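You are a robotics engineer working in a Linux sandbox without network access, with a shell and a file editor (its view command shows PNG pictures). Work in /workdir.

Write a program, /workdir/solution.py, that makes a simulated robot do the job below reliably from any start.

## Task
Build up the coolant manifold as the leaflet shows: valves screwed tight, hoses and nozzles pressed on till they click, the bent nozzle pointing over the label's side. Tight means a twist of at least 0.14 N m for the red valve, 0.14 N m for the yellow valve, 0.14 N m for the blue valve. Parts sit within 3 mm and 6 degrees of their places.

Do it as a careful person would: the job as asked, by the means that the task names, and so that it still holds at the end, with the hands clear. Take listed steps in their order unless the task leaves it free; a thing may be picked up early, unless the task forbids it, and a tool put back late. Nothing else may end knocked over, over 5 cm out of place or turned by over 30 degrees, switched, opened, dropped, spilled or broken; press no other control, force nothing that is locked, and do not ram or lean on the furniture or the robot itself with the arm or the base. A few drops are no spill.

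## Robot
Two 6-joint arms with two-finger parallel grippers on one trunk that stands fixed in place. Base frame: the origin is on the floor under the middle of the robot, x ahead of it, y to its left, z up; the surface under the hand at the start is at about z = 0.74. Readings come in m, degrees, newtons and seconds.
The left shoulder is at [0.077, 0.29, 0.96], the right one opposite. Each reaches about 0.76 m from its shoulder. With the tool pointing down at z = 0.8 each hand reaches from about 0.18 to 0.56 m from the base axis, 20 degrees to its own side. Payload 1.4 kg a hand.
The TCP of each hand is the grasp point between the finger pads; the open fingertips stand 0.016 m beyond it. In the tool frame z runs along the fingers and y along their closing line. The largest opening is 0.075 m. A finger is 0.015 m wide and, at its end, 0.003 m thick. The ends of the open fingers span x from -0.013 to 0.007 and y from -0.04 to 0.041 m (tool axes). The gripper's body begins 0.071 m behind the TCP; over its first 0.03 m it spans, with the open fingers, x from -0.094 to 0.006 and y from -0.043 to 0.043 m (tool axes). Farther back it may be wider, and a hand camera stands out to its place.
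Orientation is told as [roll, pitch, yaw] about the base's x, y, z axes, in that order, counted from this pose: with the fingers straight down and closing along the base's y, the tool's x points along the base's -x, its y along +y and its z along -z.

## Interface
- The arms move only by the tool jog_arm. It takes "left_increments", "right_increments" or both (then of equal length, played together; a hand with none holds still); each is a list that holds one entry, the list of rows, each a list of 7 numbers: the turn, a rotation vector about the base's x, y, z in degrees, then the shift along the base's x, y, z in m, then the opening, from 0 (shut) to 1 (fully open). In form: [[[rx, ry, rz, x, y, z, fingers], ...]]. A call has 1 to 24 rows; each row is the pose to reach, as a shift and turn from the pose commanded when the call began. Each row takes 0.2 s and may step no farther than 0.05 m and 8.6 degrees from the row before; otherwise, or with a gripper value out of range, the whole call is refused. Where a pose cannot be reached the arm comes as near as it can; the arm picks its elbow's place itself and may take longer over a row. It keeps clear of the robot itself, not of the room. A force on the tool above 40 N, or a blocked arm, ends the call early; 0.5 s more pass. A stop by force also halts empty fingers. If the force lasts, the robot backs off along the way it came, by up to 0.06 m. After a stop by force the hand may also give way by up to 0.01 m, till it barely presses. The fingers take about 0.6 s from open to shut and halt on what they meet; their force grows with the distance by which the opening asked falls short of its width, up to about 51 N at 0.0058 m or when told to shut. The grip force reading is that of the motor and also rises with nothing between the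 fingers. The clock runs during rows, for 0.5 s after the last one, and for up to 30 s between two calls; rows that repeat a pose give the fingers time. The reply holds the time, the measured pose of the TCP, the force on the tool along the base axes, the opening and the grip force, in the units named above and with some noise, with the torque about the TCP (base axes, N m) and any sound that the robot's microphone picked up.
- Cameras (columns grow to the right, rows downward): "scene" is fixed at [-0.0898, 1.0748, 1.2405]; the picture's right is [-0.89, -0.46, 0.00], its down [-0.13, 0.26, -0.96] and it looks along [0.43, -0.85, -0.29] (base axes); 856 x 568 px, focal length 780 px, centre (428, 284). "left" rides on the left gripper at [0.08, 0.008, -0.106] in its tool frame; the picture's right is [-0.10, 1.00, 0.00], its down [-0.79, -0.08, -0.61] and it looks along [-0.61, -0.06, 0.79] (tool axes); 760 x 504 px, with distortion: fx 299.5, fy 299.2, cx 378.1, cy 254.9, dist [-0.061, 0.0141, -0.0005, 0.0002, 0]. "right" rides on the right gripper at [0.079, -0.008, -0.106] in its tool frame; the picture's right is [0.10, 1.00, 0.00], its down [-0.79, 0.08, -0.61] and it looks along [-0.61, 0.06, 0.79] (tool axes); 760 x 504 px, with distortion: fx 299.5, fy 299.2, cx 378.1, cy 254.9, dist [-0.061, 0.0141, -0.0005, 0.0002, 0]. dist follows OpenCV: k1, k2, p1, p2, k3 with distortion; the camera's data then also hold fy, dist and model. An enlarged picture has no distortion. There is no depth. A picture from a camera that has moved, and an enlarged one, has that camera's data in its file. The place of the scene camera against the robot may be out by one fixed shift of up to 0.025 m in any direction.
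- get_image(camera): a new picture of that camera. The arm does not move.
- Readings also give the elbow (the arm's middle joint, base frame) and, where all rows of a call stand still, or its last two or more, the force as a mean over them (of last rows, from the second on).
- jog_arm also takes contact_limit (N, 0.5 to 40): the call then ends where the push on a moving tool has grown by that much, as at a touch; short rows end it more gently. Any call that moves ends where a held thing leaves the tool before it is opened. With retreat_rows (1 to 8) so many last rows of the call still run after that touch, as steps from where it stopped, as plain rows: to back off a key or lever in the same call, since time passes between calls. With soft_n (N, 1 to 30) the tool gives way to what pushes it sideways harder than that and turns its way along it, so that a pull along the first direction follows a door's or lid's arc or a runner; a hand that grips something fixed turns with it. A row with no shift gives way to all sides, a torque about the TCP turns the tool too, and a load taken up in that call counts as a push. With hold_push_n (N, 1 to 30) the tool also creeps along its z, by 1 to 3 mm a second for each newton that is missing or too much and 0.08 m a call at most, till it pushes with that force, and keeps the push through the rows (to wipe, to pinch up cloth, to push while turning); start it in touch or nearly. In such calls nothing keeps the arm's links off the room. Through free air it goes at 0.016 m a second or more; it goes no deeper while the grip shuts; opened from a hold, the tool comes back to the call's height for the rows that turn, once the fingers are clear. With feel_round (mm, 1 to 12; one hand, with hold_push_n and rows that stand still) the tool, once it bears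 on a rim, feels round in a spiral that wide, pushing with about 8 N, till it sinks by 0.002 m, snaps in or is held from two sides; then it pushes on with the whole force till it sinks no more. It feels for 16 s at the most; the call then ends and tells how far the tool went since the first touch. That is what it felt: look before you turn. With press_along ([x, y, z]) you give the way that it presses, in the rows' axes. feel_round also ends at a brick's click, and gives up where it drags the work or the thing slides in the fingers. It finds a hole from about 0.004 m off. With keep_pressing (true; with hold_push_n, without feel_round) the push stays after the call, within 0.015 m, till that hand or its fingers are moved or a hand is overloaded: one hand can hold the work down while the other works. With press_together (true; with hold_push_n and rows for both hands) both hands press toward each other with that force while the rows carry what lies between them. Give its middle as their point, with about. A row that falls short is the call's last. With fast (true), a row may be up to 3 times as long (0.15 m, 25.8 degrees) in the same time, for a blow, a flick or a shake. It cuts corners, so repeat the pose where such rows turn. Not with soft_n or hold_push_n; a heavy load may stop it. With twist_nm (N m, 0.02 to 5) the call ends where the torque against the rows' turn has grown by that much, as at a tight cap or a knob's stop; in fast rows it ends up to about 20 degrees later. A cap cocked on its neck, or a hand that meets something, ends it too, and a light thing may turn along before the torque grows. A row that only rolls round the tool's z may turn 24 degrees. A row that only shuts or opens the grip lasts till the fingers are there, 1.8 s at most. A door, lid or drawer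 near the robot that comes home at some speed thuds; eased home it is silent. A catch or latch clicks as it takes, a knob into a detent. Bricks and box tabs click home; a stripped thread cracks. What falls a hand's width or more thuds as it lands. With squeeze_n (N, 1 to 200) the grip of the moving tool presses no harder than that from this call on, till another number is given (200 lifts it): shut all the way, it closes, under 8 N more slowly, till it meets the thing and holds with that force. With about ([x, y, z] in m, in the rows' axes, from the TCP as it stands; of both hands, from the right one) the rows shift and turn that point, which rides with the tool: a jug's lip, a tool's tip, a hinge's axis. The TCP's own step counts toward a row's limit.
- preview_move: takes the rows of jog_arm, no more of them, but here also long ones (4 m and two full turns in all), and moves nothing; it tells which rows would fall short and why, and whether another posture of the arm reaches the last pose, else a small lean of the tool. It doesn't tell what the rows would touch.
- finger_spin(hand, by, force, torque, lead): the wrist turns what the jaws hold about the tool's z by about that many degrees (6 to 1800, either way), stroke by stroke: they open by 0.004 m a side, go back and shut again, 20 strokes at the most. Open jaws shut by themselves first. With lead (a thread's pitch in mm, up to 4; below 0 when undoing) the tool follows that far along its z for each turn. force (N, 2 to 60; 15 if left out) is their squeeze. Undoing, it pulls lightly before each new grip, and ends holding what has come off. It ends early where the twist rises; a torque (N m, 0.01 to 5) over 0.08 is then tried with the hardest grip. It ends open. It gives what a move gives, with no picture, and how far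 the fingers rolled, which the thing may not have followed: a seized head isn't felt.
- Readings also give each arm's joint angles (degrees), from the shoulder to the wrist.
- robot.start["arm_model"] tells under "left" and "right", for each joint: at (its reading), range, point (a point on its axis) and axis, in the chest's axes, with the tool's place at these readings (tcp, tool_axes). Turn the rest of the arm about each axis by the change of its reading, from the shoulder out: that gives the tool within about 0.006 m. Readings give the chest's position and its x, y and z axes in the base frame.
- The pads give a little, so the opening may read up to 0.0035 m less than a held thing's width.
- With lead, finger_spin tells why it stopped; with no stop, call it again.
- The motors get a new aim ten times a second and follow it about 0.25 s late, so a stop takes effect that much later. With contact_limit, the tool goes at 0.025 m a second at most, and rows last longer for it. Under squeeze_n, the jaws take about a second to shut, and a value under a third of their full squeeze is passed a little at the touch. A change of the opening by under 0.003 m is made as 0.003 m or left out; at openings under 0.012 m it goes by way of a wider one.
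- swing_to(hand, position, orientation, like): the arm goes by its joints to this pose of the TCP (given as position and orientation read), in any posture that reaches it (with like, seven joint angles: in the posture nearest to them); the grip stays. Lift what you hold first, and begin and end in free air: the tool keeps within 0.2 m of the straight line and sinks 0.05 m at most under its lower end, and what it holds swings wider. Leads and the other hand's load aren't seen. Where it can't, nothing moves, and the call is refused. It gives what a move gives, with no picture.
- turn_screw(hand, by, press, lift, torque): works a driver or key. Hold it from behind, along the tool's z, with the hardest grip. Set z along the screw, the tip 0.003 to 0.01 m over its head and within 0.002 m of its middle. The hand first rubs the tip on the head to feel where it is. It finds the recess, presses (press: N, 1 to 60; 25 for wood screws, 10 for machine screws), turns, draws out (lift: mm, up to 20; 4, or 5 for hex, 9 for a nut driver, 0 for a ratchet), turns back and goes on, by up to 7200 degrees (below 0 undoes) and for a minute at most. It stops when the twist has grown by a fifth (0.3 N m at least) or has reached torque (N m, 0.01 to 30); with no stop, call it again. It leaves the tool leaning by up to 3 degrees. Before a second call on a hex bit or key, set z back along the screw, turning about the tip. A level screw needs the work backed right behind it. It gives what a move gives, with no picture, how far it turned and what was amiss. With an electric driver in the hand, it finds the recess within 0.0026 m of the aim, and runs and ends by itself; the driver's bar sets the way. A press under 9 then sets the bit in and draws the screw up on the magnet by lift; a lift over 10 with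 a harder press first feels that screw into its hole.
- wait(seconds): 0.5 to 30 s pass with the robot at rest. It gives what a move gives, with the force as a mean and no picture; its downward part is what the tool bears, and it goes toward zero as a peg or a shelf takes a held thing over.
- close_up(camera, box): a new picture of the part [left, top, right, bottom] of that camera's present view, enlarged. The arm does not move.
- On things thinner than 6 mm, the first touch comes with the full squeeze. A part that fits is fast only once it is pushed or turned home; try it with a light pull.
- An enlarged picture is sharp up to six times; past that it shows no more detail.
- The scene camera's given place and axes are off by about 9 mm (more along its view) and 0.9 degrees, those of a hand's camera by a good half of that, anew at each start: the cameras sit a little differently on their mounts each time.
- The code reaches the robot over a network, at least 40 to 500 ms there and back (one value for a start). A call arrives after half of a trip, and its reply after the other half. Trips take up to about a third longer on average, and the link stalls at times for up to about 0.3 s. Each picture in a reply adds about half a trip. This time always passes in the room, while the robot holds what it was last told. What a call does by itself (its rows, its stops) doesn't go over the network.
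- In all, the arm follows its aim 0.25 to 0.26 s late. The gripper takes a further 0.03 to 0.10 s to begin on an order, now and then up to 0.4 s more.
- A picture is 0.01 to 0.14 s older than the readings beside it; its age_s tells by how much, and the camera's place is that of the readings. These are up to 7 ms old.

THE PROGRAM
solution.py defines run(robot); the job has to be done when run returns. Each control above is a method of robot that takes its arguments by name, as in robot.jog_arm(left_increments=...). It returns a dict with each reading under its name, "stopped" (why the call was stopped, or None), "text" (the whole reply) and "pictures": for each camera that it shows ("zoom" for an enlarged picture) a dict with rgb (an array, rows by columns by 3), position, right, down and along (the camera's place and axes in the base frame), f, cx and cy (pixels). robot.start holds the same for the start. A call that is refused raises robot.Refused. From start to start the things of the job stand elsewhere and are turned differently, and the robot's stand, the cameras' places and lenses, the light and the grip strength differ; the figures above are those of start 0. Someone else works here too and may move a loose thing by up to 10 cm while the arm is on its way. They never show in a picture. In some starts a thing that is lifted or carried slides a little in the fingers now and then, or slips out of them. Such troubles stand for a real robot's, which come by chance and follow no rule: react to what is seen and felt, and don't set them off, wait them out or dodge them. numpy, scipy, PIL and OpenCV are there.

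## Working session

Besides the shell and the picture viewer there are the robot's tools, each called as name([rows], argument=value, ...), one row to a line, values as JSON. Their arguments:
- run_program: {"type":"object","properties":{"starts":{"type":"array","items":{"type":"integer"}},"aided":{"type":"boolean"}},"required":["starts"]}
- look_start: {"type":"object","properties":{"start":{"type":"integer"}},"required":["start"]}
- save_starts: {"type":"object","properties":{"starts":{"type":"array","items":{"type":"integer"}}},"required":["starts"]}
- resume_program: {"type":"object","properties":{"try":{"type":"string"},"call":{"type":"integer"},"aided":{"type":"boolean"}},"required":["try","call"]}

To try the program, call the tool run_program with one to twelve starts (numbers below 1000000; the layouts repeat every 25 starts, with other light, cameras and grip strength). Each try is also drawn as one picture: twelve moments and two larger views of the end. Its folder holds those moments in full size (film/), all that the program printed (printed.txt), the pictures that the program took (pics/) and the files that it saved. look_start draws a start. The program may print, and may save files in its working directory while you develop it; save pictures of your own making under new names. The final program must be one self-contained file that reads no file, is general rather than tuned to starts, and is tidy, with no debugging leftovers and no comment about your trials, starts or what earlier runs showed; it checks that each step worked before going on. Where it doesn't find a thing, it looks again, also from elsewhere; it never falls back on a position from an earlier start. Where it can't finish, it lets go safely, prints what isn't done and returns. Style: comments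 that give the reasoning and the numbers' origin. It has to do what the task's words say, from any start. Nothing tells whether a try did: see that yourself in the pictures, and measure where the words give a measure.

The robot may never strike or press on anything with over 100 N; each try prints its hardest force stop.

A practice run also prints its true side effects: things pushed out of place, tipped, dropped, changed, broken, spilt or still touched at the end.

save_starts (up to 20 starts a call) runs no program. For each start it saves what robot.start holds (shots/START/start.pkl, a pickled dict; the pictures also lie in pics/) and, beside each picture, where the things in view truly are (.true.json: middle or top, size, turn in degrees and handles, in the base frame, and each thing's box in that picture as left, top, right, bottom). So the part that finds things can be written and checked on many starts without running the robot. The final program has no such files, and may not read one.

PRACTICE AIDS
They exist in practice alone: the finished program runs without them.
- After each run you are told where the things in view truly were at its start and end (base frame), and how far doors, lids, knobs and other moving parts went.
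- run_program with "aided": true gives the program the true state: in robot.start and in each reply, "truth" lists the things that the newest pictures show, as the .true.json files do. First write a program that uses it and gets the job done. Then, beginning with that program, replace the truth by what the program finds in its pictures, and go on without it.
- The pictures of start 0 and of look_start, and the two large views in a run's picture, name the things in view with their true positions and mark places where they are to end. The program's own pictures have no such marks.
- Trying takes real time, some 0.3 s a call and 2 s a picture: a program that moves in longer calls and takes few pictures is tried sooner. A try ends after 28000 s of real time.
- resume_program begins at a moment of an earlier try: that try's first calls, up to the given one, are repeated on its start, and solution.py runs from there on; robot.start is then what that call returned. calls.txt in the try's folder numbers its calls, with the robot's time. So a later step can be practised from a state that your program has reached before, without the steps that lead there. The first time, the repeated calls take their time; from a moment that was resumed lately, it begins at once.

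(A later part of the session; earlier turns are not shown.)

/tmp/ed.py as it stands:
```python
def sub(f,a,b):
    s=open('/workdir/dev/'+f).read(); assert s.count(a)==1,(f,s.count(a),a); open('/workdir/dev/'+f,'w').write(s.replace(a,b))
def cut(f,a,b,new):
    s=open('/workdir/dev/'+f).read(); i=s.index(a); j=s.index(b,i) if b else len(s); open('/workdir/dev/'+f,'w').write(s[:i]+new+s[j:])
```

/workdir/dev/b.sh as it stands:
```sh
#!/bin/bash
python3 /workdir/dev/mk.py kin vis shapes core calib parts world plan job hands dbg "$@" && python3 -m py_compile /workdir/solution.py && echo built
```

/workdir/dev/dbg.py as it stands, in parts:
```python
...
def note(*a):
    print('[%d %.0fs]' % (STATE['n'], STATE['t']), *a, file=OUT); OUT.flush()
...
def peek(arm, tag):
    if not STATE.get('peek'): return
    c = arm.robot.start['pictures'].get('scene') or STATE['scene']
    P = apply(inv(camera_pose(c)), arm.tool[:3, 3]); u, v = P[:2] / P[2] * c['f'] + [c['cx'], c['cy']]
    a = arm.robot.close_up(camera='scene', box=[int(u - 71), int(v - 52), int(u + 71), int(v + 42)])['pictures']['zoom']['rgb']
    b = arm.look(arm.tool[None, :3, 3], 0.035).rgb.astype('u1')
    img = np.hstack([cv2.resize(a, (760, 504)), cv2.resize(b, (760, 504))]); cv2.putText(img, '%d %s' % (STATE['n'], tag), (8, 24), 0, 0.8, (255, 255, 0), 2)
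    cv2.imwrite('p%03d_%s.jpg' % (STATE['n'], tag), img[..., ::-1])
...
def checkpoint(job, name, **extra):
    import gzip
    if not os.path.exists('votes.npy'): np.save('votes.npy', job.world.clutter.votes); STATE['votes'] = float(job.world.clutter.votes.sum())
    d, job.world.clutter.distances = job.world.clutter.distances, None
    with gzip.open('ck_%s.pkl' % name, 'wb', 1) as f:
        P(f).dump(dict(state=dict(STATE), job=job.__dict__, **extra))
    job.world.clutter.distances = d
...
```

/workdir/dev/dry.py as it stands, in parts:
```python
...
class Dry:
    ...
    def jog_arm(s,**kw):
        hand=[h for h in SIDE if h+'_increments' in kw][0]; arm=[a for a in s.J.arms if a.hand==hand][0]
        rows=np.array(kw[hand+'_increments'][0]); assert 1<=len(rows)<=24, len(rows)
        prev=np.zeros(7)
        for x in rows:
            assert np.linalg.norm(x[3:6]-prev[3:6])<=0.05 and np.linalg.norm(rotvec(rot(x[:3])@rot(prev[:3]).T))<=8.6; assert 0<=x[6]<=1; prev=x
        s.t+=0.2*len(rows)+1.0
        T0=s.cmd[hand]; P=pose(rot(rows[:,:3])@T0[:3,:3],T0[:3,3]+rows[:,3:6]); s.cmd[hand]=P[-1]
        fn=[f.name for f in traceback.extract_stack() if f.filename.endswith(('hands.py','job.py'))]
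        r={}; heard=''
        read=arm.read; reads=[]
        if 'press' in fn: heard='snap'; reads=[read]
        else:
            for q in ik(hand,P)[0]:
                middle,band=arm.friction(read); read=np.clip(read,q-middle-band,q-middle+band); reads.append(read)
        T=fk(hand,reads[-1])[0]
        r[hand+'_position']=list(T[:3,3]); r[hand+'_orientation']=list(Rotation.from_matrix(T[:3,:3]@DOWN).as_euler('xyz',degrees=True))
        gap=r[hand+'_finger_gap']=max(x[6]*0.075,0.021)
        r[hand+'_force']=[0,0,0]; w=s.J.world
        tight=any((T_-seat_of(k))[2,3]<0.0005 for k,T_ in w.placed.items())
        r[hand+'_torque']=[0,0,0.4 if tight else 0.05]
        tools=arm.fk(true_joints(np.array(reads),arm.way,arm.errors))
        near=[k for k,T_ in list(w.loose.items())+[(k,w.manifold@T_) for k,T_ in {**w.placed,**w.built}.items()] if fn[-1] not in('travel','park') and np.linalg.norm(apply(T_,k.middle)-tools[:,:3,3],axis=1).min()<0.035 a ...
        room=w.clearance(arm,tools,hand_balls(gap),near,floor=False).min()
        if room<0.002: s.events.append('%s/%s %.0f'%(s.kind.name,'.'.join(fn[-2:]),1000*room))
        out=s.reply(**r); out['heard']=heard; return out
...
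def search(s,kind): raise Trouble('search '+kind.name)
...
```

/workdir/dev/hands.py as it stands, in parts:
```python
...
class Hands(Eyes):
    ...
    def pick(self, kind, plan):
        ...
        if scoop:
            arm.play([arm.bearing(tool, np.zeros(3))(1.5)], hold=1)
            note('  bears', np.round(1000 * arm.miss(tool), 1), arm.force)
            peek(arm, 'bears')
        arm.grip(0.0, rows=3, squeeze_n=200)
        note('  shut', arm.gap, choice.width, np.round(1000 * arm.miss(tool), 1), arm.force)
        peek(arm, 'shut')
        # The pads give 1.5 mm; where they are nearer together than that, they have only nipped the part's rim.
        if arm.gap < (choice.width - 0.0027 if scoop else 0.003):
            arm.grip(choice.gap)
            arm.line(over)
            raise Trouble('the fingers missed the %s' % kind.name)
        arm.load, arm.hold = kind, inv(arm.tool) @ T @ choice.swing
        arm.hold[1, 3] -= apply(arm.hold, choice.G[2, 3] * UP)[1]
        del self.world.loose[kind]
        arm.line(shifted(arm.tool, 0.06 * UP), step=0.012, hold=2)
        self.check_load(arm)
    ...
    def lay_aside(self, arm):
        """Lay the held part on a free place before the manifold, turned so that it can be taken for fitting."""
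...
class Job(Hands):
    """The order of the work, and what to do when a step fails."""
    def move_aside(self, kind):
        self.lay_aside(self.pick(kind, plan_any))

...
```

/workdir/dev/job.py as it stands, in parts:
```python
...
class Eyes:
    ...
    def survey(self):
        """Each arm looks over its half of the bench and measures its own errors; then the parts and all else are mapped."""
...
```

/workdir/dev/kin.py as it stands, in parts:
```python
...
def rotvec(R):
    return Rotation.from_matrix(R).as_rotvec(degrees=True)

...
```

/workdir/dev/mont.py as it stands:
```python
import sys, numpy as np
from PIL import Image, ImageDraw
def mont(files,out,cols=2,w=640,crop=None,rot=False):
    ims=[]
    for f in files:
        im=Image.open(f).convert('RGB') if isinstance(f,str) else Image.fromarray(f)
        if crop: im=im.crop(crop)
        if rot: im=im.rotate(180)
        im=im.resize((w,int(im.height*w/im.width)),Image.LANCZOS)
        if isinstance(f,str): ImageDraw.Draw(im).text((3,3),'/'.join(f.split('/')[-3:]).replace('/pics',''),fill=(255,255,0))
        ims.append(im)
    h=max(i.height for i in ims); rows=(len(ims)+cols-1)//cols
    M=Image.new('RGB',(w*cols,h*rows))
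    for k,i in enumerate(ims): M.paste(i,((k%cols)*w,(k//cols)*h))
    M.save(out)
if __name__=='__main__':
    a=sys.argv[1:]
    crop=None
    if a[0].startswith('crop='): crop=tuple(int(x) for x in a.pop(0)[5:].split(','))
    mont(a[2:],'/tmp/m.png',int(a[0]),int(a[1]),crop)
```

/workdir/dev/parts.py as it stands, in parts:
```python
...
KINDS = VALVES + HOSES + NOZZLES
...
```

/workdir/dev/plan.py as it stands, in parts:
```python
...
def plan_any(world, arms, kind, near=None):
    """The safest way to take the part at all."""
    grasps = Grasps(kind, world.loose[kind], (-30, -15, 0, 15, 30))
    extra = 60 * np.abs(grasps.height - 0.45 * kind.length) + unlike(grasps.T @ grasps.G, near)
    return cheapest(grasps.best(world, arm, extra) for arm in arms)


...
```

resume_program(try="048_start213", call=401)

```text
start 213: the program ran to its end; ended at 778 s after 21 calls; force stops 0; side effects: none; picture: runs/052_start213/film.png
truly, at the start (base frame, m): red valve middle [0.498, 0.047, 0.756], turned 116.0 degrees; long jointed hose middle [0.59, -0.408, 0.798], turned -83.0 degrees; jet nozzle middle [0.447, -0.204, 0.748], turned 117.0 degrees; yellow valve middle [0.44, -0.051, 0.753], turned 138.0 degrees; short jointed hose middle [0.521, -0.132, 0.751], turned 73.0 degrees; fan nozzle middle [0.7, -0.369, 0.749], turned -167.0 degrees; blue valve middle [0.629, 0.172, 0.753], turned 51.0 degrees; medium jointed hose middle [0.737, -0.327, 0.751], turned 59.0 degrees; bent nozzle middle [0.479, -0.312, 0.749], turned -176.0 degrees; valve block middle [0.47, 0.18, 0.748], turned -90.0 degrees
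truly, at the end (base frame, m): red valve middle [0.48, -0.005, 0.804], turned 149.0 degrees; long jointed hose middle [0.48, -0.005, 0.868], turned -110.0 degrees; short jointed hose middle [0.48, -0.08, 0.852], turned -162.0 degrees; fan nozzle middle [0.7, -0.369, 0.749], turned -167.0 degrees; medium jointed hose middle [0.755, -0.335, 0.751], turned -47.0 degrees; hose board middle [0.582, -0.348, 0.751], turned -83.0 degrees; cone head middle [0.44, 0.57, 0.784], turned -90.0 degrees; leaflet middle [0.791, -0.045, 0.873], turned -94.0 degrees; scrap tray middle [0.46, 0.41, 0.754], turned -90.0 degrees; rusty bearing middle [0.54, 0.58, 0.746], turned -90.0 degrees; valve block middle [0.47, 0.18, 0.748], turned -90.0 degrees
```

```bash
cd /workdir/runs; cat 051_start210/out.txt | cut -c1-200; echo; cat 052_start213/out.txt | cut -c1-200; rm -f /tmp/m.png; python3 ../dev/mont.py 2 900 $(ls 051_start210/p[0-9]*.jpg | head -4) $(ls 052_start213/p[0-9]*.jpg | head -4)
```

```text
[0 0s] resume 891.0 /workdir/runs/048_start210/ck_453.pkl
[454 891s] next jet nozzle None 16.8
[456 900s] travel missed [ 0.21  1.22 -1.32 -1.73  0.12  0.49]
[459 902s] doubt [0.63 0.98 1.  ]
[459 902s] sight jet nozzle True [0.65 0.96 1.  ] [ 4.6  0.4 -3.2] tilt 104 z 744.2
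[459 902s] pick jet nozzle right cost 19.0 gap 0.036 slant 23 lean 55 skew 0 q [  2.  80.  40.   6. -10.  22.]
[462 907s]   down [1.1 0.2 2.6]  [-2.5 -0.2  0.7]
[463 909s]   down [ 0.3 -0.6  0.4]  [-1.8 -0.1  1. ]
[465 911s]   down [ 0.2 -0.3 -0.6]  [-0.2 -0.2  3.9]
[468 913s]   bears [ 0.9  1.1 -1.1] [-1.4 -0.5  7.5]
[471 915s]   shut 0.0199 0.022 [ 0.1 -1.7 -3.7] [-0.1 -0.2  4.3]
[476 918s] lay jet nozzle [ 420.   -320.    748.34] heading -105 q [-19.  38. 117.  25. -49. -95.]
[480 928s]   laid [-0.8  0.1  2. ] [-0.1  0.8  1.8]

[0 0s] resume 757.2 /workdir/runs/048_start213/ck_401.pkl
[402 757s] next medium hose 43.1 14.0
[404 762s] sight medium hose True [0.79 0.88 1.  ] [ 4.8 -3.  -2.9] tilt 89 z 747.0
[404 762s] pick medium hose right cost 16.5 gap 0.043206856587368773 slant -24 lean 57 skew 15 q [ -4.  73.  51.  14. -15. -51.]
[407 767s]   down [-0.4  1.6 -1.4]  [ 1.   0.  -1.8]
[408 768s]   down [-3.9  0.7 -5.8]  [-0.1  0.   1. ]
[410 770s]   down [ 1.5 -0.4  1.1]  [-2.4  0.6  1.2]
[413 772s]   bears [ 0.8 -1.9 -0.3] [-2.9  0.4  1.9]
[416 773s]   shut 0.0122 0.022 [ 0.2 -0.3 -0.2] [-2.4  0.6  4. ]
[420 776s] TROUBLE the fingers missed the medium hose
[420 776s] next medium hose 49.3 15.8
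[422 778s] doubt [0.53 0.25 1.  ]
[422 778s] sight medium hose False [0.66 0.44 1.  ] [21.7 -4.3  0.2] tilt 96 z 747.1
[422 778s] TROUBLE the medium hose is not where it was
```

View /tmp/m.png

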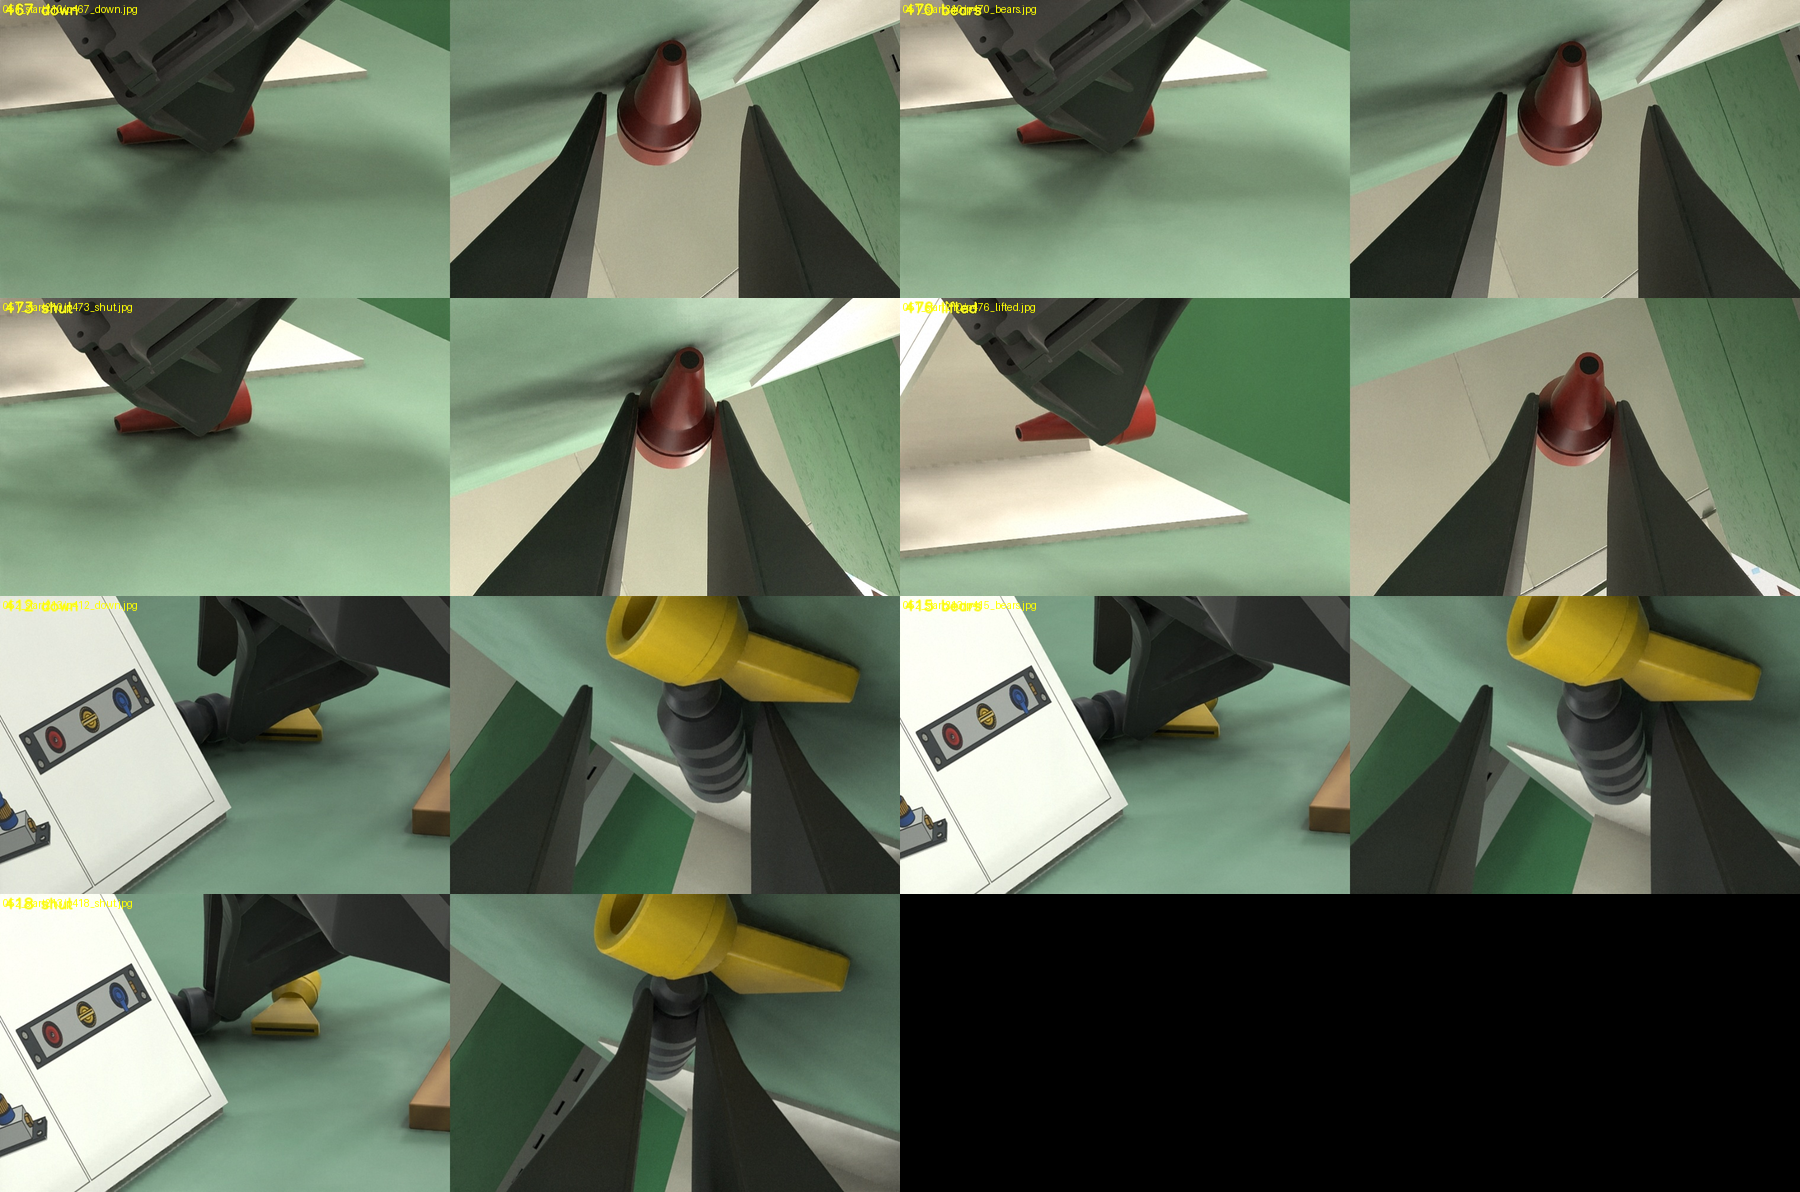

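```bash
cd /workdir/dev; cat > /tmp/e.py <<'EOF'
import sys; sys.path.insert(0,'/tmp')
from ed import *
sub('hands.py',"(choice.width - 0.0027 if scoop else 0.003)","(choice.width - 0.0027 if scoop and kind.family == 'nozzle' else 0.003)")
EOF
python3 /tmp/e.py
cat > y5.py <<'EOF'
#BEGIN
def go(robot):
    J=Job(robot); J.survey(); checkpoint(J,'%03d'%STATE['n']); STATE['peek']=1
    hard=[]
    for k in KINDS:
        c=plan_any(J.world,J.arms,k) if k in J.world.loose else None
        if c and (abs((J.world.loose[k]@c.G)[2,1])>0.15 and abs(J.world.loose[k][2,2])<0.7 or np.linalg.norm(rotvec(c.swing[:3,:3]))>1): hard.append(k)
    note('hard',[k.name for k in hard])
    for k in hard:
        for tries in range(4):
            try:
                held=[a for a in J.arms if a.load]
                if held: J.lay_aside(held[0]); break
                if J.lost: J.search(min(J.lost,key=KINDS.index))
                if not plan_any(J.world,J.arms,k): note('unreachable'); break
                J.move_aside(k); break
            except Trouble as t: note('TROUBLE',t)
        checkpoint(J,'%03d'%STATE['n'])
EOF
sed -i "s/    if not STATE.get('peek'): return/    if not STATE.get('peek') or tag in ('bears', 'lifted'): return/" dbg.py
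./b.sh y5
```

```text
built
```

run_program(starts=[304,309,313,323,307,308,302,306])

```text
start 304: the program ran to its end; ended at 193 s after 98 calls; force stops 0; side effects: none; picture: runs/053_start304/film.png
truly, at the start (base frame, m): red valve middle [0.62, -0.205, 0.753], turned -20.0 degrees; long jointed hose middle [0.638, -0.405, 0.798], turned -91.0 degrees; jet nozzle middle [0.538, -0.293, 0.748], turned -85.0 degrees; yellow valve middle [0.577, 0.006, 0.753], turned -149.0 degrees; short jointed hose middle [0.449, -0.011, 0.751], turned -62.0 degrees; fan nozzle middle [0.511, -0.489, 0.749], turned -26.0 degrees; blue valve middle [0.36, 0.171, 0.753], turned 141.0 degrees; medium jointed hose middle [0.683, -0.375, 0.76], turned 44.0 degrees; bent nozzle middle [0.462, -0.133, 0.749], turned 104.0 degrees; valve block middle [0.52, 0.18, 0.748], turned -90.0 degrees
truly, at the end (base frame, m): red valve middle [0.62, -0.205, 0.753], turned -20.0 degrees; long jointed hose middle [0.421, -0.32, 0.751], turned 15.0 degrees; jet nozzle middle [0.538, -0.293, 0.748], turned -85.0 degrees; yellow valve middle [0.332, 0.041, 0.753], turned -87.0 degrees; short jointed hose middle [0.449, -0.011, 0.751], turned -62.0 degrees; fan nozzle middle [0.511, -0.489, 0.749], turned -26.0 degrees; blue valve middle [0.36, 0.171, 0.753], turned 141.0 degrees; medium jointed hose middle [0.683, -0.375, 0.76], turned 44.0 degrees; bent nozzle middle [0.462, -0.133, 0.749], turned 104.0 degrees; hose board middle [0.639, -0.345, 0.751], turned -91.0 degrees; scrap tray middle [0.51, 0.41, 0.754], turned -90.0 degrees; rusty bearing middle [0.59, 0.58, 0.746], turned -90.0 degrees; valve block middle [0.52, 0.18, 0.748], turned -90.0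 degrees

start 309: the program ran to its end; ended at 151 s after 103 calls; force stops 1, the hardest at 40 N; side effects: none; picture: runs/053_start309/film.png
truly, at the start (base frame, m): red valve middle [0.478, 0.078, 0.753], turned -71.0 degrees; long jointed hose middle [0.53, -0.396, 0.798], turned -114.0 degrees; jet nozzle middle [0.724, -0.26, 0.748], turned -74.0 degrees; yellow valve middle [0.586, 0.274, 0.753], turned 109.0 degrees; short jointed hose middle [0.427, -0.203, 0.751], turned 128.0 degrees; fan nozzle middle [0.608, -0.177, 0.749], turned 36.0 degrees; blue valve middle [0.448, -0.034, 0.753], turned -167.0 degrees; medium jointed hose middle [0.469, -0.131, 0.751], turned -174.0 degrees; bent nozzle middle [0.417, -0.116, 0.749], turned -104.0 degrees; hose board middle [0.555, -0.341, 0.751], turned -114.0 degrees; valve block middle [0.52, 0.23, 0.748], turned -90.0 degrees
truly, at the end (base frame, m): red valve middle [0.478, 0.078, 0.753], turned -71.0 degrees; long jointed hose middle [0.53, -0.396, 0.798], turned -114.0 degrees; jet nozzle middle [0.781, -0.294, 0.749], turned 109.0 degrees; yellow valve middle [0.586, 0.274, 0.753], turned 109.0 degrees; short jointed hose middle [0.427, -0.203, 0.751], turned 128.0 degrees; fan nozzle middle [0.608, -0.177, 0.749], turned 36.0 degrees; blue valve middle [0.448, -0.034, 0.753], turned -167.0 degrees; medium jointed hose middle [0.469, -0.131, 0.751], turned -174.0 degrees; bent nozzle middle [0.417, -0.116, 0.749], turned -104.0 degrees; hose board middle [0.555, -0.341, 0.751], turned -114.0 degrees; leaflet middle [0.824, -0.001, 0.873], turned -86.0 degrees; scrap tray middle [0.51, 0.46, 0.754], turned -90.0 degrees; valve block middle [0.52, 0.23, 0.748],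 turned -90.0 degrees

start 313: the program ran to its end; ended at 169 s after 95 calls; force stops 0; side effects: none; picture: runs/053_start313/film.png
truly, at the start (base frame, m): red valve middle [0.498, 0.047, 0.756], turned 116.0 degrees; long jointed hose middle [0.59, -0.408, 0.798], turned -83.0 degrees; jet nozzle middle [0.447, -0.204, 0.748], turned 117.0 degrees; yellow valve middle [0.44, -0.051, 0.753], turned 138.0 degrees; short jointed hose middle [0.521, -0.132, 0.751], turned 73.0 degrees; fan nozzle middle [0.7, -0.369, 0.749], turned -167.0 degrees; blue valve middle [0.629, 0.172, 0.753], turned 51.0 degrees; medium jointed hose middle [0.737, -0.327, 0.751], turned 59.0 degrees; bent nozzle middle [0.479, -0.312, 0.749], turned -176.0 degrees; valve block middle [0.47, 0.18, 0.748], turned -90.0 degrees; hose board middle [0.582, -0.348, 0.751], turned -83.0 degrees
truly, at the end (base frame, m): red valve middle [0.498, 0.047, 0.756], turned 116.0 degrees; long jointed hose middle [0.59, -0.408, 0.798], turned -83.0 degrees; jet nozzle middle [0.447, -0.204, 0.748], turned 117.0 degrees; yellow valve middle [0.44, -0.051, 0.753], turned 138.0 degrees; short jointed hose middle [0.521, -0.132, 0.751], turned 73.0 degrees; fan nozzle middle [0.293, -0.325, 0.749], turned -176.0 degrees; blue valve middle [0.629, 0.172, 0.753], turned 51.0 degrees; medium jointed hose middle [0.387, -0.329, 0.751], turned -166.0 degrees; bent nozzle middle [0.479, -0.312, 0.749], turned -176.0 degrees; hose board middle [0.582, -0.348, 0.751], turned -83.0 degrees; scrap tray middle [0.46, 0.41, 0.754], turned -90.0 degrees; valve block middle [0.47, 0.18, 0.748], turned -90.0 degrees

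start 323: the program ran to its end; ended at 132 s after 71 calls; force stops 0; side effects: none; picture: runs/053_start323/film.png
truly, at the start (base frame, m): red valve middle [0.429, 0.174, 0.753], turned -73.0 degrees; long jointed hose middle [0.678, -0.088, 0.798], turned -107.0 degrees; jet nozzle middle [0.729, -0.234, 0.748], turned -63.0 degrees; yellow valve middle [0.565, 0.092, 0.753], turned -56.0 degrees; short jointed hose middle [0.553, 0.031, 0.751], turned -116.0 degrees; fan nozzle middle [0.372, -0.128, 0.749], turned -171.0 degrees; blue valve middle [0.325, 0.12, 0.753], turned -175.0 degrees; medium jointed hose middle [0.431, 0.087, 0.751], turned 71.0 degrees; bent nozzle middle [0.346, 0.026, 0.749], turned -86.0 degrees; valve block middle [0.47, 0.43, 0.748], turned -90.0 degrees; leaflet middle [0.69, 0.377, 0.873], turned -100.0 degrees; hose board middle [0.695, -0.03, 0.751], turned -107.0 degrees
truly, at the end (base frame, m): red valve middle [0.429, 0.174, 0.753], turned -73.0 degrees; long jointed hose middle [0.678, -0.088, 0.798], turned -107.0 degrees; jet nozzle middle [0.268, 0.252, 0.749], turned 144.0 degrees; yellow valve middle [0.565, 0.092, 0.753], turned -56.0 degrees; short jointed hose middle [0.553, 0.031, 0.751], turned -116.0 degrees; fan nozzle middle [0.372, -0.128, 0.749], turned -171.0 degrees; blue valve middle [0.325, 0.12, 0.753], turned -175.0 degrees; medium jointed hose middle [0.431, 0.087, 0.751], turned 71.0 degrees; bent nozzle middle [0.346, 0.026, 0.749], turned -86.0 degrees; valve block middle [0.47, 0.43, 0.748], turned -90.0 degrees; scrap tray middle [0.46, 0.66, 0.754], turned -90.0 degrees; leaflet middle [0.69, 0.377, 0.873], turned -100.0 degrees

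start 307: the program ran to its end; ended at 129 s after 70 calls; force stops 0; side effects: none; picture: runs/053_start307/film.png
truly, at the start (base frame, m): red valve middle [0.568, 0.348, 0.753], turned -77.0 degrees; long jointed hose middle [0.612, -0.334, 0.798], turned -103.0 degrees; jet nozzle middle [0.577, 0.05, 0.748], turned -9.0 degrees; yellow valve middle [0.392, 0.02, 0.753], turned 118.0 degrees; short jointed hose middle [0.401, -0.033, 0.751], turned -48.0 degrees; fan nozzle middle [0.447, -0.226, 0.749], turned 90.0 degrees; blue valve middle [0.472, 0.12, 0.753], turned 25.0 degrees; medium jointed hose middle [0.434, -0.446, 0.751], turned -7.0 degrees; bent nozzle middle [0.372, -0.328, 0.749], turned 33.0 degrees; valve block middle [0.47, 0.23, 0.748], turned -90.0 degrees; scrap tray middle [0.46, 0.46, 0.754], turned -90.0 degrees
truly, at the end (base frame, m): red valve middle [0.568, 0.348, 0.753], turned -77.0 degrees; long jointed hose middle [0.612, -0.334, 0.798], turned -103.0 degrees; jet nozzle middle [0.577, 0.05, 0.748], turned -9.0 degrees; yellow valve middle [0.392, 0.02, 0.753], turned 118.0 degrees; short jointed hose middle [0.401, -0.033, 0.751], turned -48.0 degrees; fan nozzle middle [0.447, -0.226, 0.749], turned 90.0 degrees; blue valve middle [0.306, -0.037, 0.753], turned -3.0 degrees; medium jointed hose middle [0.434, -0.446, 0.751], turned -7.0 degrees; bent nozzle middle [0.372, -0.328, 0.749], turned 33.0 degrees; valve block middle [0.473, 0.256, 0.748], turned -90.0 degrees; hose board middle [0.626, -0.275, 0.751], turned -103.0 degrees

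start 308: the program ran to its end; ended at 196 s after 100 calls; force stops 0; side effects: none; picture: runs/053_start308/film.png
truly, at the start (base frame, m): red valve middle [0.585, 0.248, 0.753], turned -75.0 degrees; long jointed hose middle [0.558, -0.319, 0.798], turned -90.0 degrees; jet nozzle middle [0.374, -0.038, 0.748], turned 118.0 degrees; yellow valve middle [0.536, -0.035, 0.753], turned -119.0 degrees; short jointed hose middle [0.648, -0.366, 0.751], turned -121.0 degrees; fan nozzle middle [0.596, -0.124, 0.749], turned 51.0 degrees; blue valve middle [0.521, 0.086, 0.753], turned 134.0 degrees; medium jointed hose middle [0.45, -0.436, 0.751], turned 143.0 degrees; bent nozzle middle [0.407, -0.272, 0.749], turned -174.0 degrees; hose board middle [0.558, -0.259, 0.751], turned -90.0 degrees; valve block middle [0.47, 0.23, 0.748], turned -90.0 degrees
truly, at the end (base frame, m): red valve middle [0.585, 0.248, 0.753], turned -75.0 degrees; jet nozzle middle [0.374, -0.038, 0.748], turned 118.0 degrees; yellow valve middle [0.536, -0.035, 0.753], turned -119.0 degrees; short jointed hose middle [0.289, -0.237, 0.751], turned 178.0 degrees; fan nozzle middle [0.596, -0.124, 0.749], turned 51.0 degrees; blue valve middle [0.353, 0.24, 0.753], turned -177.0 degrees; medium jointed hose middle [0.45, -0.436, 0.751], turned 143.0 degrees; bent nozzle middle [0.407, -0.272, 0.749], turned -174.0 degrees; hose board middle [0.558, -0.259, 0.751], turned -90.0 degrees; scrap tray middle [0.46, 0.46, 0.754], turned -90.0 degrees; valve block middle [0.47, 0.23, 0.748], turned -90.0 degrees

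start 302: the program ran to its end; ended at 125 s after 70 calls; force stops 0; side effects: none; picture: runs/053_start302/film.png
truly, at the start (base frame, m): red valve middle [0.33, 0.248, 0.753], turned 64.0 degrees; long jointed hose middle [0.644, -0.34, 0.798], turned -63.0 degrees; jet nozzle middle [0.451, -0.064, 0.748], turned 175.0 degrees; yellow valve middle [0.446, 0.356, 0.753], turned -123.0 degrees; short jointed hose middle [0.454, -0.282, 0.751], turned 132.0 degrees; fan nozzle middle [0.476, -0.393, 0.749], turned -67.0 degrees; blue valve middle [0.467, 0.045, 0.753], turned -65.0 degrees; medium jointed hose middle [0.656, -0.103, 0.751], turned 66.0 degrees; bent nozzle middle [0.451, 0.141, 0.749], turned -104.0 degrees; valve block middle [0.52, 0.28, 0.748], turned -90.0 degrees; hose board middle [0.617, -0.286, 0.751], turned -63.0 degrees; leaflet middle [0.721, 0.229, 0.873], turned -84.0 degrees
truly, at the end (base frame, m): red valve middle [0.33, 0.248, 0.753], turned 64.0 degrees; long jointed hose middle [0.644, -0.34, 0.798], turned -63.0 degrees; jet nozzle middle [0.451, -0.064, 0.748], turned 175.0 degrees; yellow valve middle [0.446, 0.356, 0.753], turned -123.0 degrees; short jointed hose middle [0.454, -0.282, 0.751], turned 132.0 degrees; fan nozzle middle [0.476, -0.393, 0.749], turned -67.0 degrees; blue valve middle [0.467, 0.045, 0.753], turned -65.0 degrees; medium jointed hose middle [0.37, -0.17, 0.751], turned 47.0 degrees; bent nozzle middle [0.451, 0.141, 0.749], turned -104.0 degrees; hose board middle [0.617, -0.286, 0.751], turned -63.0 degrees; scrap tray middle [0.51, 0.51, 0.754], turned -90.0 degrees; cone head middle [0.49, 0.67, 0.784], turned -90.0 degrees; valve block middle [0.52, 0.28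, 0.748], turned -90.0 degrees

start 306: the program ran to its end; ended at 187 s after 92 calls; force stops 0; side effects: none; picture: runs/053_start306/film.png
truly, at the start (base frame, m): red valve middle [0.54, 0.26, 0.753], turned -166.0 degrees; long jointed hose middle [0.527, -0.283, 0.798], turned -95.0 degrees; jet nozzle middle [0.614, -0.023, 0.748], turned -141.0 degrees; yellow valve middle [0.389, -0.044, 0.753], turned 142.0 degrees; short jointed hose middle [0.424, -0.338, 0.751], turned 25.0 degrees; fan nozzle middle [0.636, -0.191, 0.749], turned -39.0 degrees; blue valve middle [0.335, 0.367, 0.753], turned 140.0 degrees; medium jointed hose middle [0.387, -0.204, 0.751], turned -18.0 degrees; bent nozzle middle [0.553, 0.033, 0.749], turned 30.0 degrees; valve block middle [0.47, 0.28, 0.748], turned -90.0 degrees; hose board middle [0.531, -0.223, 0.751], turned -95.0 degrees
truly, at the end (base frame, m): red valve middle [0.54, 0.26, 0.753], turned -166.0 degrees; long jointed hose middle [0.527, -0.283, 0.798], turned -95.0 degrees; jet nozzle middle [0.279, -0.037, 0.748], turned -27.0 degrees; yellow valve middle [0.389, -0.044, 0.753], turned 142.0 degrees; short jointed hose middle [0.424, -0.338, 0.751], turned 25.0 degrees; fan nozzle middle [0.309, -0.286, 0.749], turned -151.0 degrees; blue valve middle [0.335, 0.367, 0.753], turned 140.0 degrees; medium jointed hose middle [0.387, -0.204, 0.751], turned -18.0 degrees; bent nozzle middle [0.553, 0.033, 0.749], turned 30.0 degrees; hose board middle [0.531, -0.223, 0.751], turned -95.0 degrees; scrap tray middle [0.46, 0.51, 0.754], turned -90.0 degrees; cone head middle [0.44, 0.67, 0.784], turned -90.0 degrees; valve block middle [0.47, 0.28, 0.748], turned -90.0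 degrees; rusty bearing middle [0.54, 0.68, 0.746], turned -90.0 degrees
```

```bash
cd /workdir/runs; for d in 053_*; do echo == $d; grep -v ' down \|doubt\|travel missed\|laid' $d/out.txt | cut -c1-150; done
```

```text
== 053_start302
[49 72s] hard ['medium hose']
[51 97s] sight medium hose True [0.77 0.91 1.  ] [ 3.   3.3 -2.1] tilt 89 z 748.8
[51 97s] pick medium hose right cost 6.9 gap 0.043206856587368773 slant 12 lean 59 skew 15 q [19. 68. 55. 22.  6. 30.]
[59 106s]   bears [ 0.1  0.3 -0.6] [1.2 0.1 4. ]
[60 107s]   shut 0.0208 0.022 [-1.3 -1.2 -3.4] [ 1.1 -0.6  5.9]
[63 110s] lay medium hose [ 360.   -160.    752.45] heading 135 q [ 37.  30. 123.  24.  34.  81.]
== 053_start304
[49 77s] hard ['yellow valve', 'medium hose']
[52 115s] sight yellow valve True [0.76 0.82 0.97] [ 5.7  0.6 -4. ] tilt 95 z 749.6
[52 115s] pick yellow valve left cost 6.0 gap 0.04921145843374725 slant -12 lean 63 skew 15 q [-26.  69.  52.  29.  13.  -1.]
[61 126s]   bears [ 0.7 -1.  -0.8] [0.  0.4 8.8]
[62 128s]   shut 0.0283 0.0278 [ 1.3  2.6 -2.3] [ 1.  -0.7  4.2]
[65 130s] lay yellow valve [330.   40.  753.3] heading -135 q [-51.  44.  98.  47. -31. -98.]
[75 153s] sight medium hose True [0.93 0.7  0.95] [-48.9 -25.6  34.2] tilt 1 z 784.7
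[77 156s] sight medium hose True [0.92 0.72 1.  ] [ 0.1 -2.  -0.3] tilt 2 z 784.4
[79 158s] sight medium hose True [0.88 0.77 1.  ] [0.1 1.8 0.2] tilt 2 z 784.6
[79 158s] pick medium hose right cost 0.6 gap 0.036 slant 0 lean 50 skew 0 q [-9. 53. 88. -8.  1.  0.]
[87 169s]   shut 0.021 0.022 [-0.8 -0.4 -1.1] [-1.3  0.4  1. ]
[90 172s] lay medium hose [ 420.   -320.    755.23] heading 105 q [ 19.  50. 109.  30.  40. -85.]
== 053_start306
[49 83s] hard ['jet nozzle', 'fan nozzle']
[51 118s] sight jet nozzle True [0.76 0.94 1.  ] [ 2.2  1.  -1.5] tilt 104 z 745.8
[51 118s] pick jet nozzle right cost 3.8 gap 0.036 slant -12 lean 65 skew 0 q [ 24.  70.  52.  24. -23. -48.]
[60 130s]   bears [ 2.4 -1.4 -2.3] [ 0.7 -0.4  4.8]
[61 131s]   shut 0.0215 0.022 [ 1.2 -1.9 -3.5] [0.2 0.1 5.2]
[64 135s] lay jet nozzle [270.   -40.   749.09] heading -60 q [ 38.  33. 122.  20. -39. -80.]
[73 154s] sight fan nozzle True [0.74 0.97 1.  ] [ 3.2  1.1 -2.4] tilt 104 z 745.1
[73 154s] pick fan nozzle right cost 5.3 gap 0.043206856587368773 slant -6 lean 65 skew 15 q [  6.  69.  54.  30. -30. -54.]
[82 166s]   shut 0.0211 0.022 [-0.   0.3 -3. ] [-2.9 -0.4  2.7]
[85 170s] lay fan nozzle [ 300.   -280.    751.29] heading 120 q [ 21.  23. 141.  17.  40.  81.]
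== 053_start307
[49 69s] hard ['blue valve']
[52 104s] sight blue valve True [0.8  0.76 0.81] [ 3.8  3.6 -3.2] tilt 98 z 749.1
[52 104s] pick blue valve left cost 11.0 gap 0.05325981830489454 slant -12 lean 107 skew 30 q [-20.  54.  79.  43.  20.  40.]
[59 112s]   bears [3.  1.  1.4] [1.6 0.  9. ]
[60 114s]   shut 0.0207 0.022 [ 5.6  1.9 -1.4] [ 2.  -0.4  7.1]
[63 116s] lay blue valve [300.  -40.  753.3] heading -60 q [-57.  40. 104.  18.  -3.   4.]
== 053_start308
[49 77s] hard ['blue valve', 'short hose']
[52 114s] sight blue valve False [0.52 0.91 0.09] [-2.5 -1.  -1.7] tilt 97 z 751.2
[52 114s] TROUBLE the blue valve is not where it was
[58 123s] found blue valve [523.25  86.2  752.82] [-1.65  2.05 -0.08] [  0.68   0.9  253.83]
[60 131s] sight blue valve True [0.79 0.81 0.82] [ 3.8 -0.1 -2.8] tilt 97 z 750.1
[60 131s] pick blue valve left cost 10.1 gap 0.043206856587368773 slant 6 lean 60 skew 15 q [-15.  69.  51.  65.  37. 109.]
[67 140s]   shut 0.0208 0.022 [2.2 1.  1. ] [-3.1  1.   0.6]
[70 143s] lay blue valve [360.   240.   753.32] heading 105 q [  4.  20. 145.   1.  35.  76.]
[82 166s] sight short hose True [0.73 0.82 1.  ] [ 6.3 -3.7 -4. ] tilt 91 z 746.6
[82 166s] pick short hose right cost 4.4 gap 0.043206856587368773 slant -6 lean 136 skew 15 q [-14.  67.  63.  15. -37. -48.]
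[90 177s]   shut 0.0212 0.022 [ 0.1 -0.2 -0.8] [-1.6  0.3  1.1]
[93 180s] lay short hose [ 300.   -240.    751.73] heading 90 q [ -11.   26.  143.   15.  -51. -106.]
== 053_start309
[49 66s] hard ['jet nozzle']
[51 99s] sight jet nozzle True [0.78 0.92 1.  ] [ 4.5  6.7 -3.2] tilt 105 z 744.1
[51 99s] pick jet nozzle right cost 24.4 gap 0.043206856587368773 slant 29 lean 146 skew 15 q [14. 79. 42. 22. 43. 78.]
[59 107s]   bears [-0.8  0.8  0.2] [-5.1 -0.7  5.5]
[60 109s]   shut 0.0 0.022 [ -6.    0.8 -10.3] [-4.4 -1.4  5.2]
[64 112s] TROUBLE the fingers missed the jet nozzle
[66 113s] sight jet nozzle False [-0.78  0.01  1.  ] [ 25.  -25.4   0.1] tilt 105 z 744.2
[66 113s] TROUBLE the jet nozzle is not where it was
[70 118s] found jet nozzle [ 770.16 -282.91  747.18] [ 48.06 -29.08   3.09] [  0.72   0.98 211.12]
[74 124s] sight jet nozzle True [0.76 0.87 1.  ] [ 2.4  4.6 -3.6] tilt 105 z 743.6
[74 124s] pick jet nozzle right cost 33.3 gap 0.043206856587368773 slant 35 lean 145 skew 15 q [ 7. 82. 40.  8. 28. 65.]
[83 133s]   bears [ 0.3  1.1 -0.2] [-4.1 -0.1  4.2]
[84 135s]   shut 0.0019 0.022 [ -7.6  -2.4 -11.4] [-4.5 -1.7  4. ]
[88 138s] TROUBLE the fingers missed the jet nozzle
[90 139s] sight jet nozzle True [0.76 0.88 1.  ] [ 0.9 -1.5 -0.1] tilt 105 z 743.4
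[90 139s] pick jet nozzle right cost 34.1 gap 0.043206856587368773 slant 35 lean 145 skew 15 q [ 7. 82. 38.  9. 29. 65.]
[98 147s]   bears [-1.6  0.5  0.9] [-2.7  0.2  4.6]
[99 148s] STOP stopped in row 1 (right hand): the force on the tool passed its limit at 40 N (the readings are from after the stop); the commanded pos
[99 148s]   shut 0.0198 0.022 [-2.   1.4 -5.8] [-1.6  0.2  0.5]
[103 151s] TROUBLE the jet nozzle is not in the fingers
== 053_start313
[49 69s] hard ['medium hose', 'fan nozzle']
[52 106s] sight medium hose True [0.75 0.81 1.  ] [ 6.1 -6.6 -2.6] tilt 89 z 747.4
[52 106s] pick medium hose right cost 19.7 gap 0.036 slant -24 lean 45 skew 0 q [ -7.  80.  37.  23. -32. -65.]
[61 116s]   bears [ 0.9 -0.3 -1.5] [-1.7  0.4  3.4]
[62 117s]   shut 0.0209 0.022 [-1.1 -1.4 -3.5] [-1.2  1.3  4. ]
[65 120s] lay medium hose [ 390.   -320.    751.01] heading 105 q [ 15.  29. 132.  14.  45.  91.]
[75 142s] sight fan nozzle True [0.77 0.97 1.  ] [ 4.4 -3.3 -3.2] tilt 105 z 745.3
[75 142s] pick fan nozzle right cost 11.8 gap 0.043206856587368773 slant 17 lean 71 skew 15 q [-3. 71. 52. 19. 24. 53.]
[84 152s]   bears [-1.   1.9 -0.2] [0.2 1.3 3.9]
[85 153s]   shut 0.0209 0.022 [-1.9  1.8 -3.2] [-0.7  0.8  3.9]
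[88 156s] lay fan nozzle [ 300.   -320.    751.95] heading 105 q [ 11.  14. 152.   7.  37.  84.]
== 053_start323
[49 68s] hard ['jet nozzle']
[51 103s] sight jet nozzle True [0.75 0.91 1.  ] [ 4.   2.3 -3.6] tilt 105 z 743.7
[51 103s] pick jet nozzle right cost 16.0 gap 0.05325981830489454 slant 12 lean 140 skew 30 q [12. 74. 49. 13. 29. 42.]
[60 113s]   bears [ 0.1 -2.5 -2.4] [-3.1 -0.2  4.4]
[61 114s]   shut 0.0215 0.022 [-5.2 -8.4 -5.3] [-3.5 -0.9  3. ]
[64 117s] lay jet nozzle [270.   240.   749.61] heading 90 q [ 64.  51.  98. -18. -17. -20.]
```

```bash
cd /workdir/runs; rm -f /tmp/m.png; python3 ../dev/mont.py 2 800 $(ls 053_start309/p[0-9]*.jpg | head -2) $(ls 053_start323/p[0-9]*.jpg | head -2) 053_start304/v075_sight.jpg 053_start308/v052_sight.jpg
```

```text
(no output)
```

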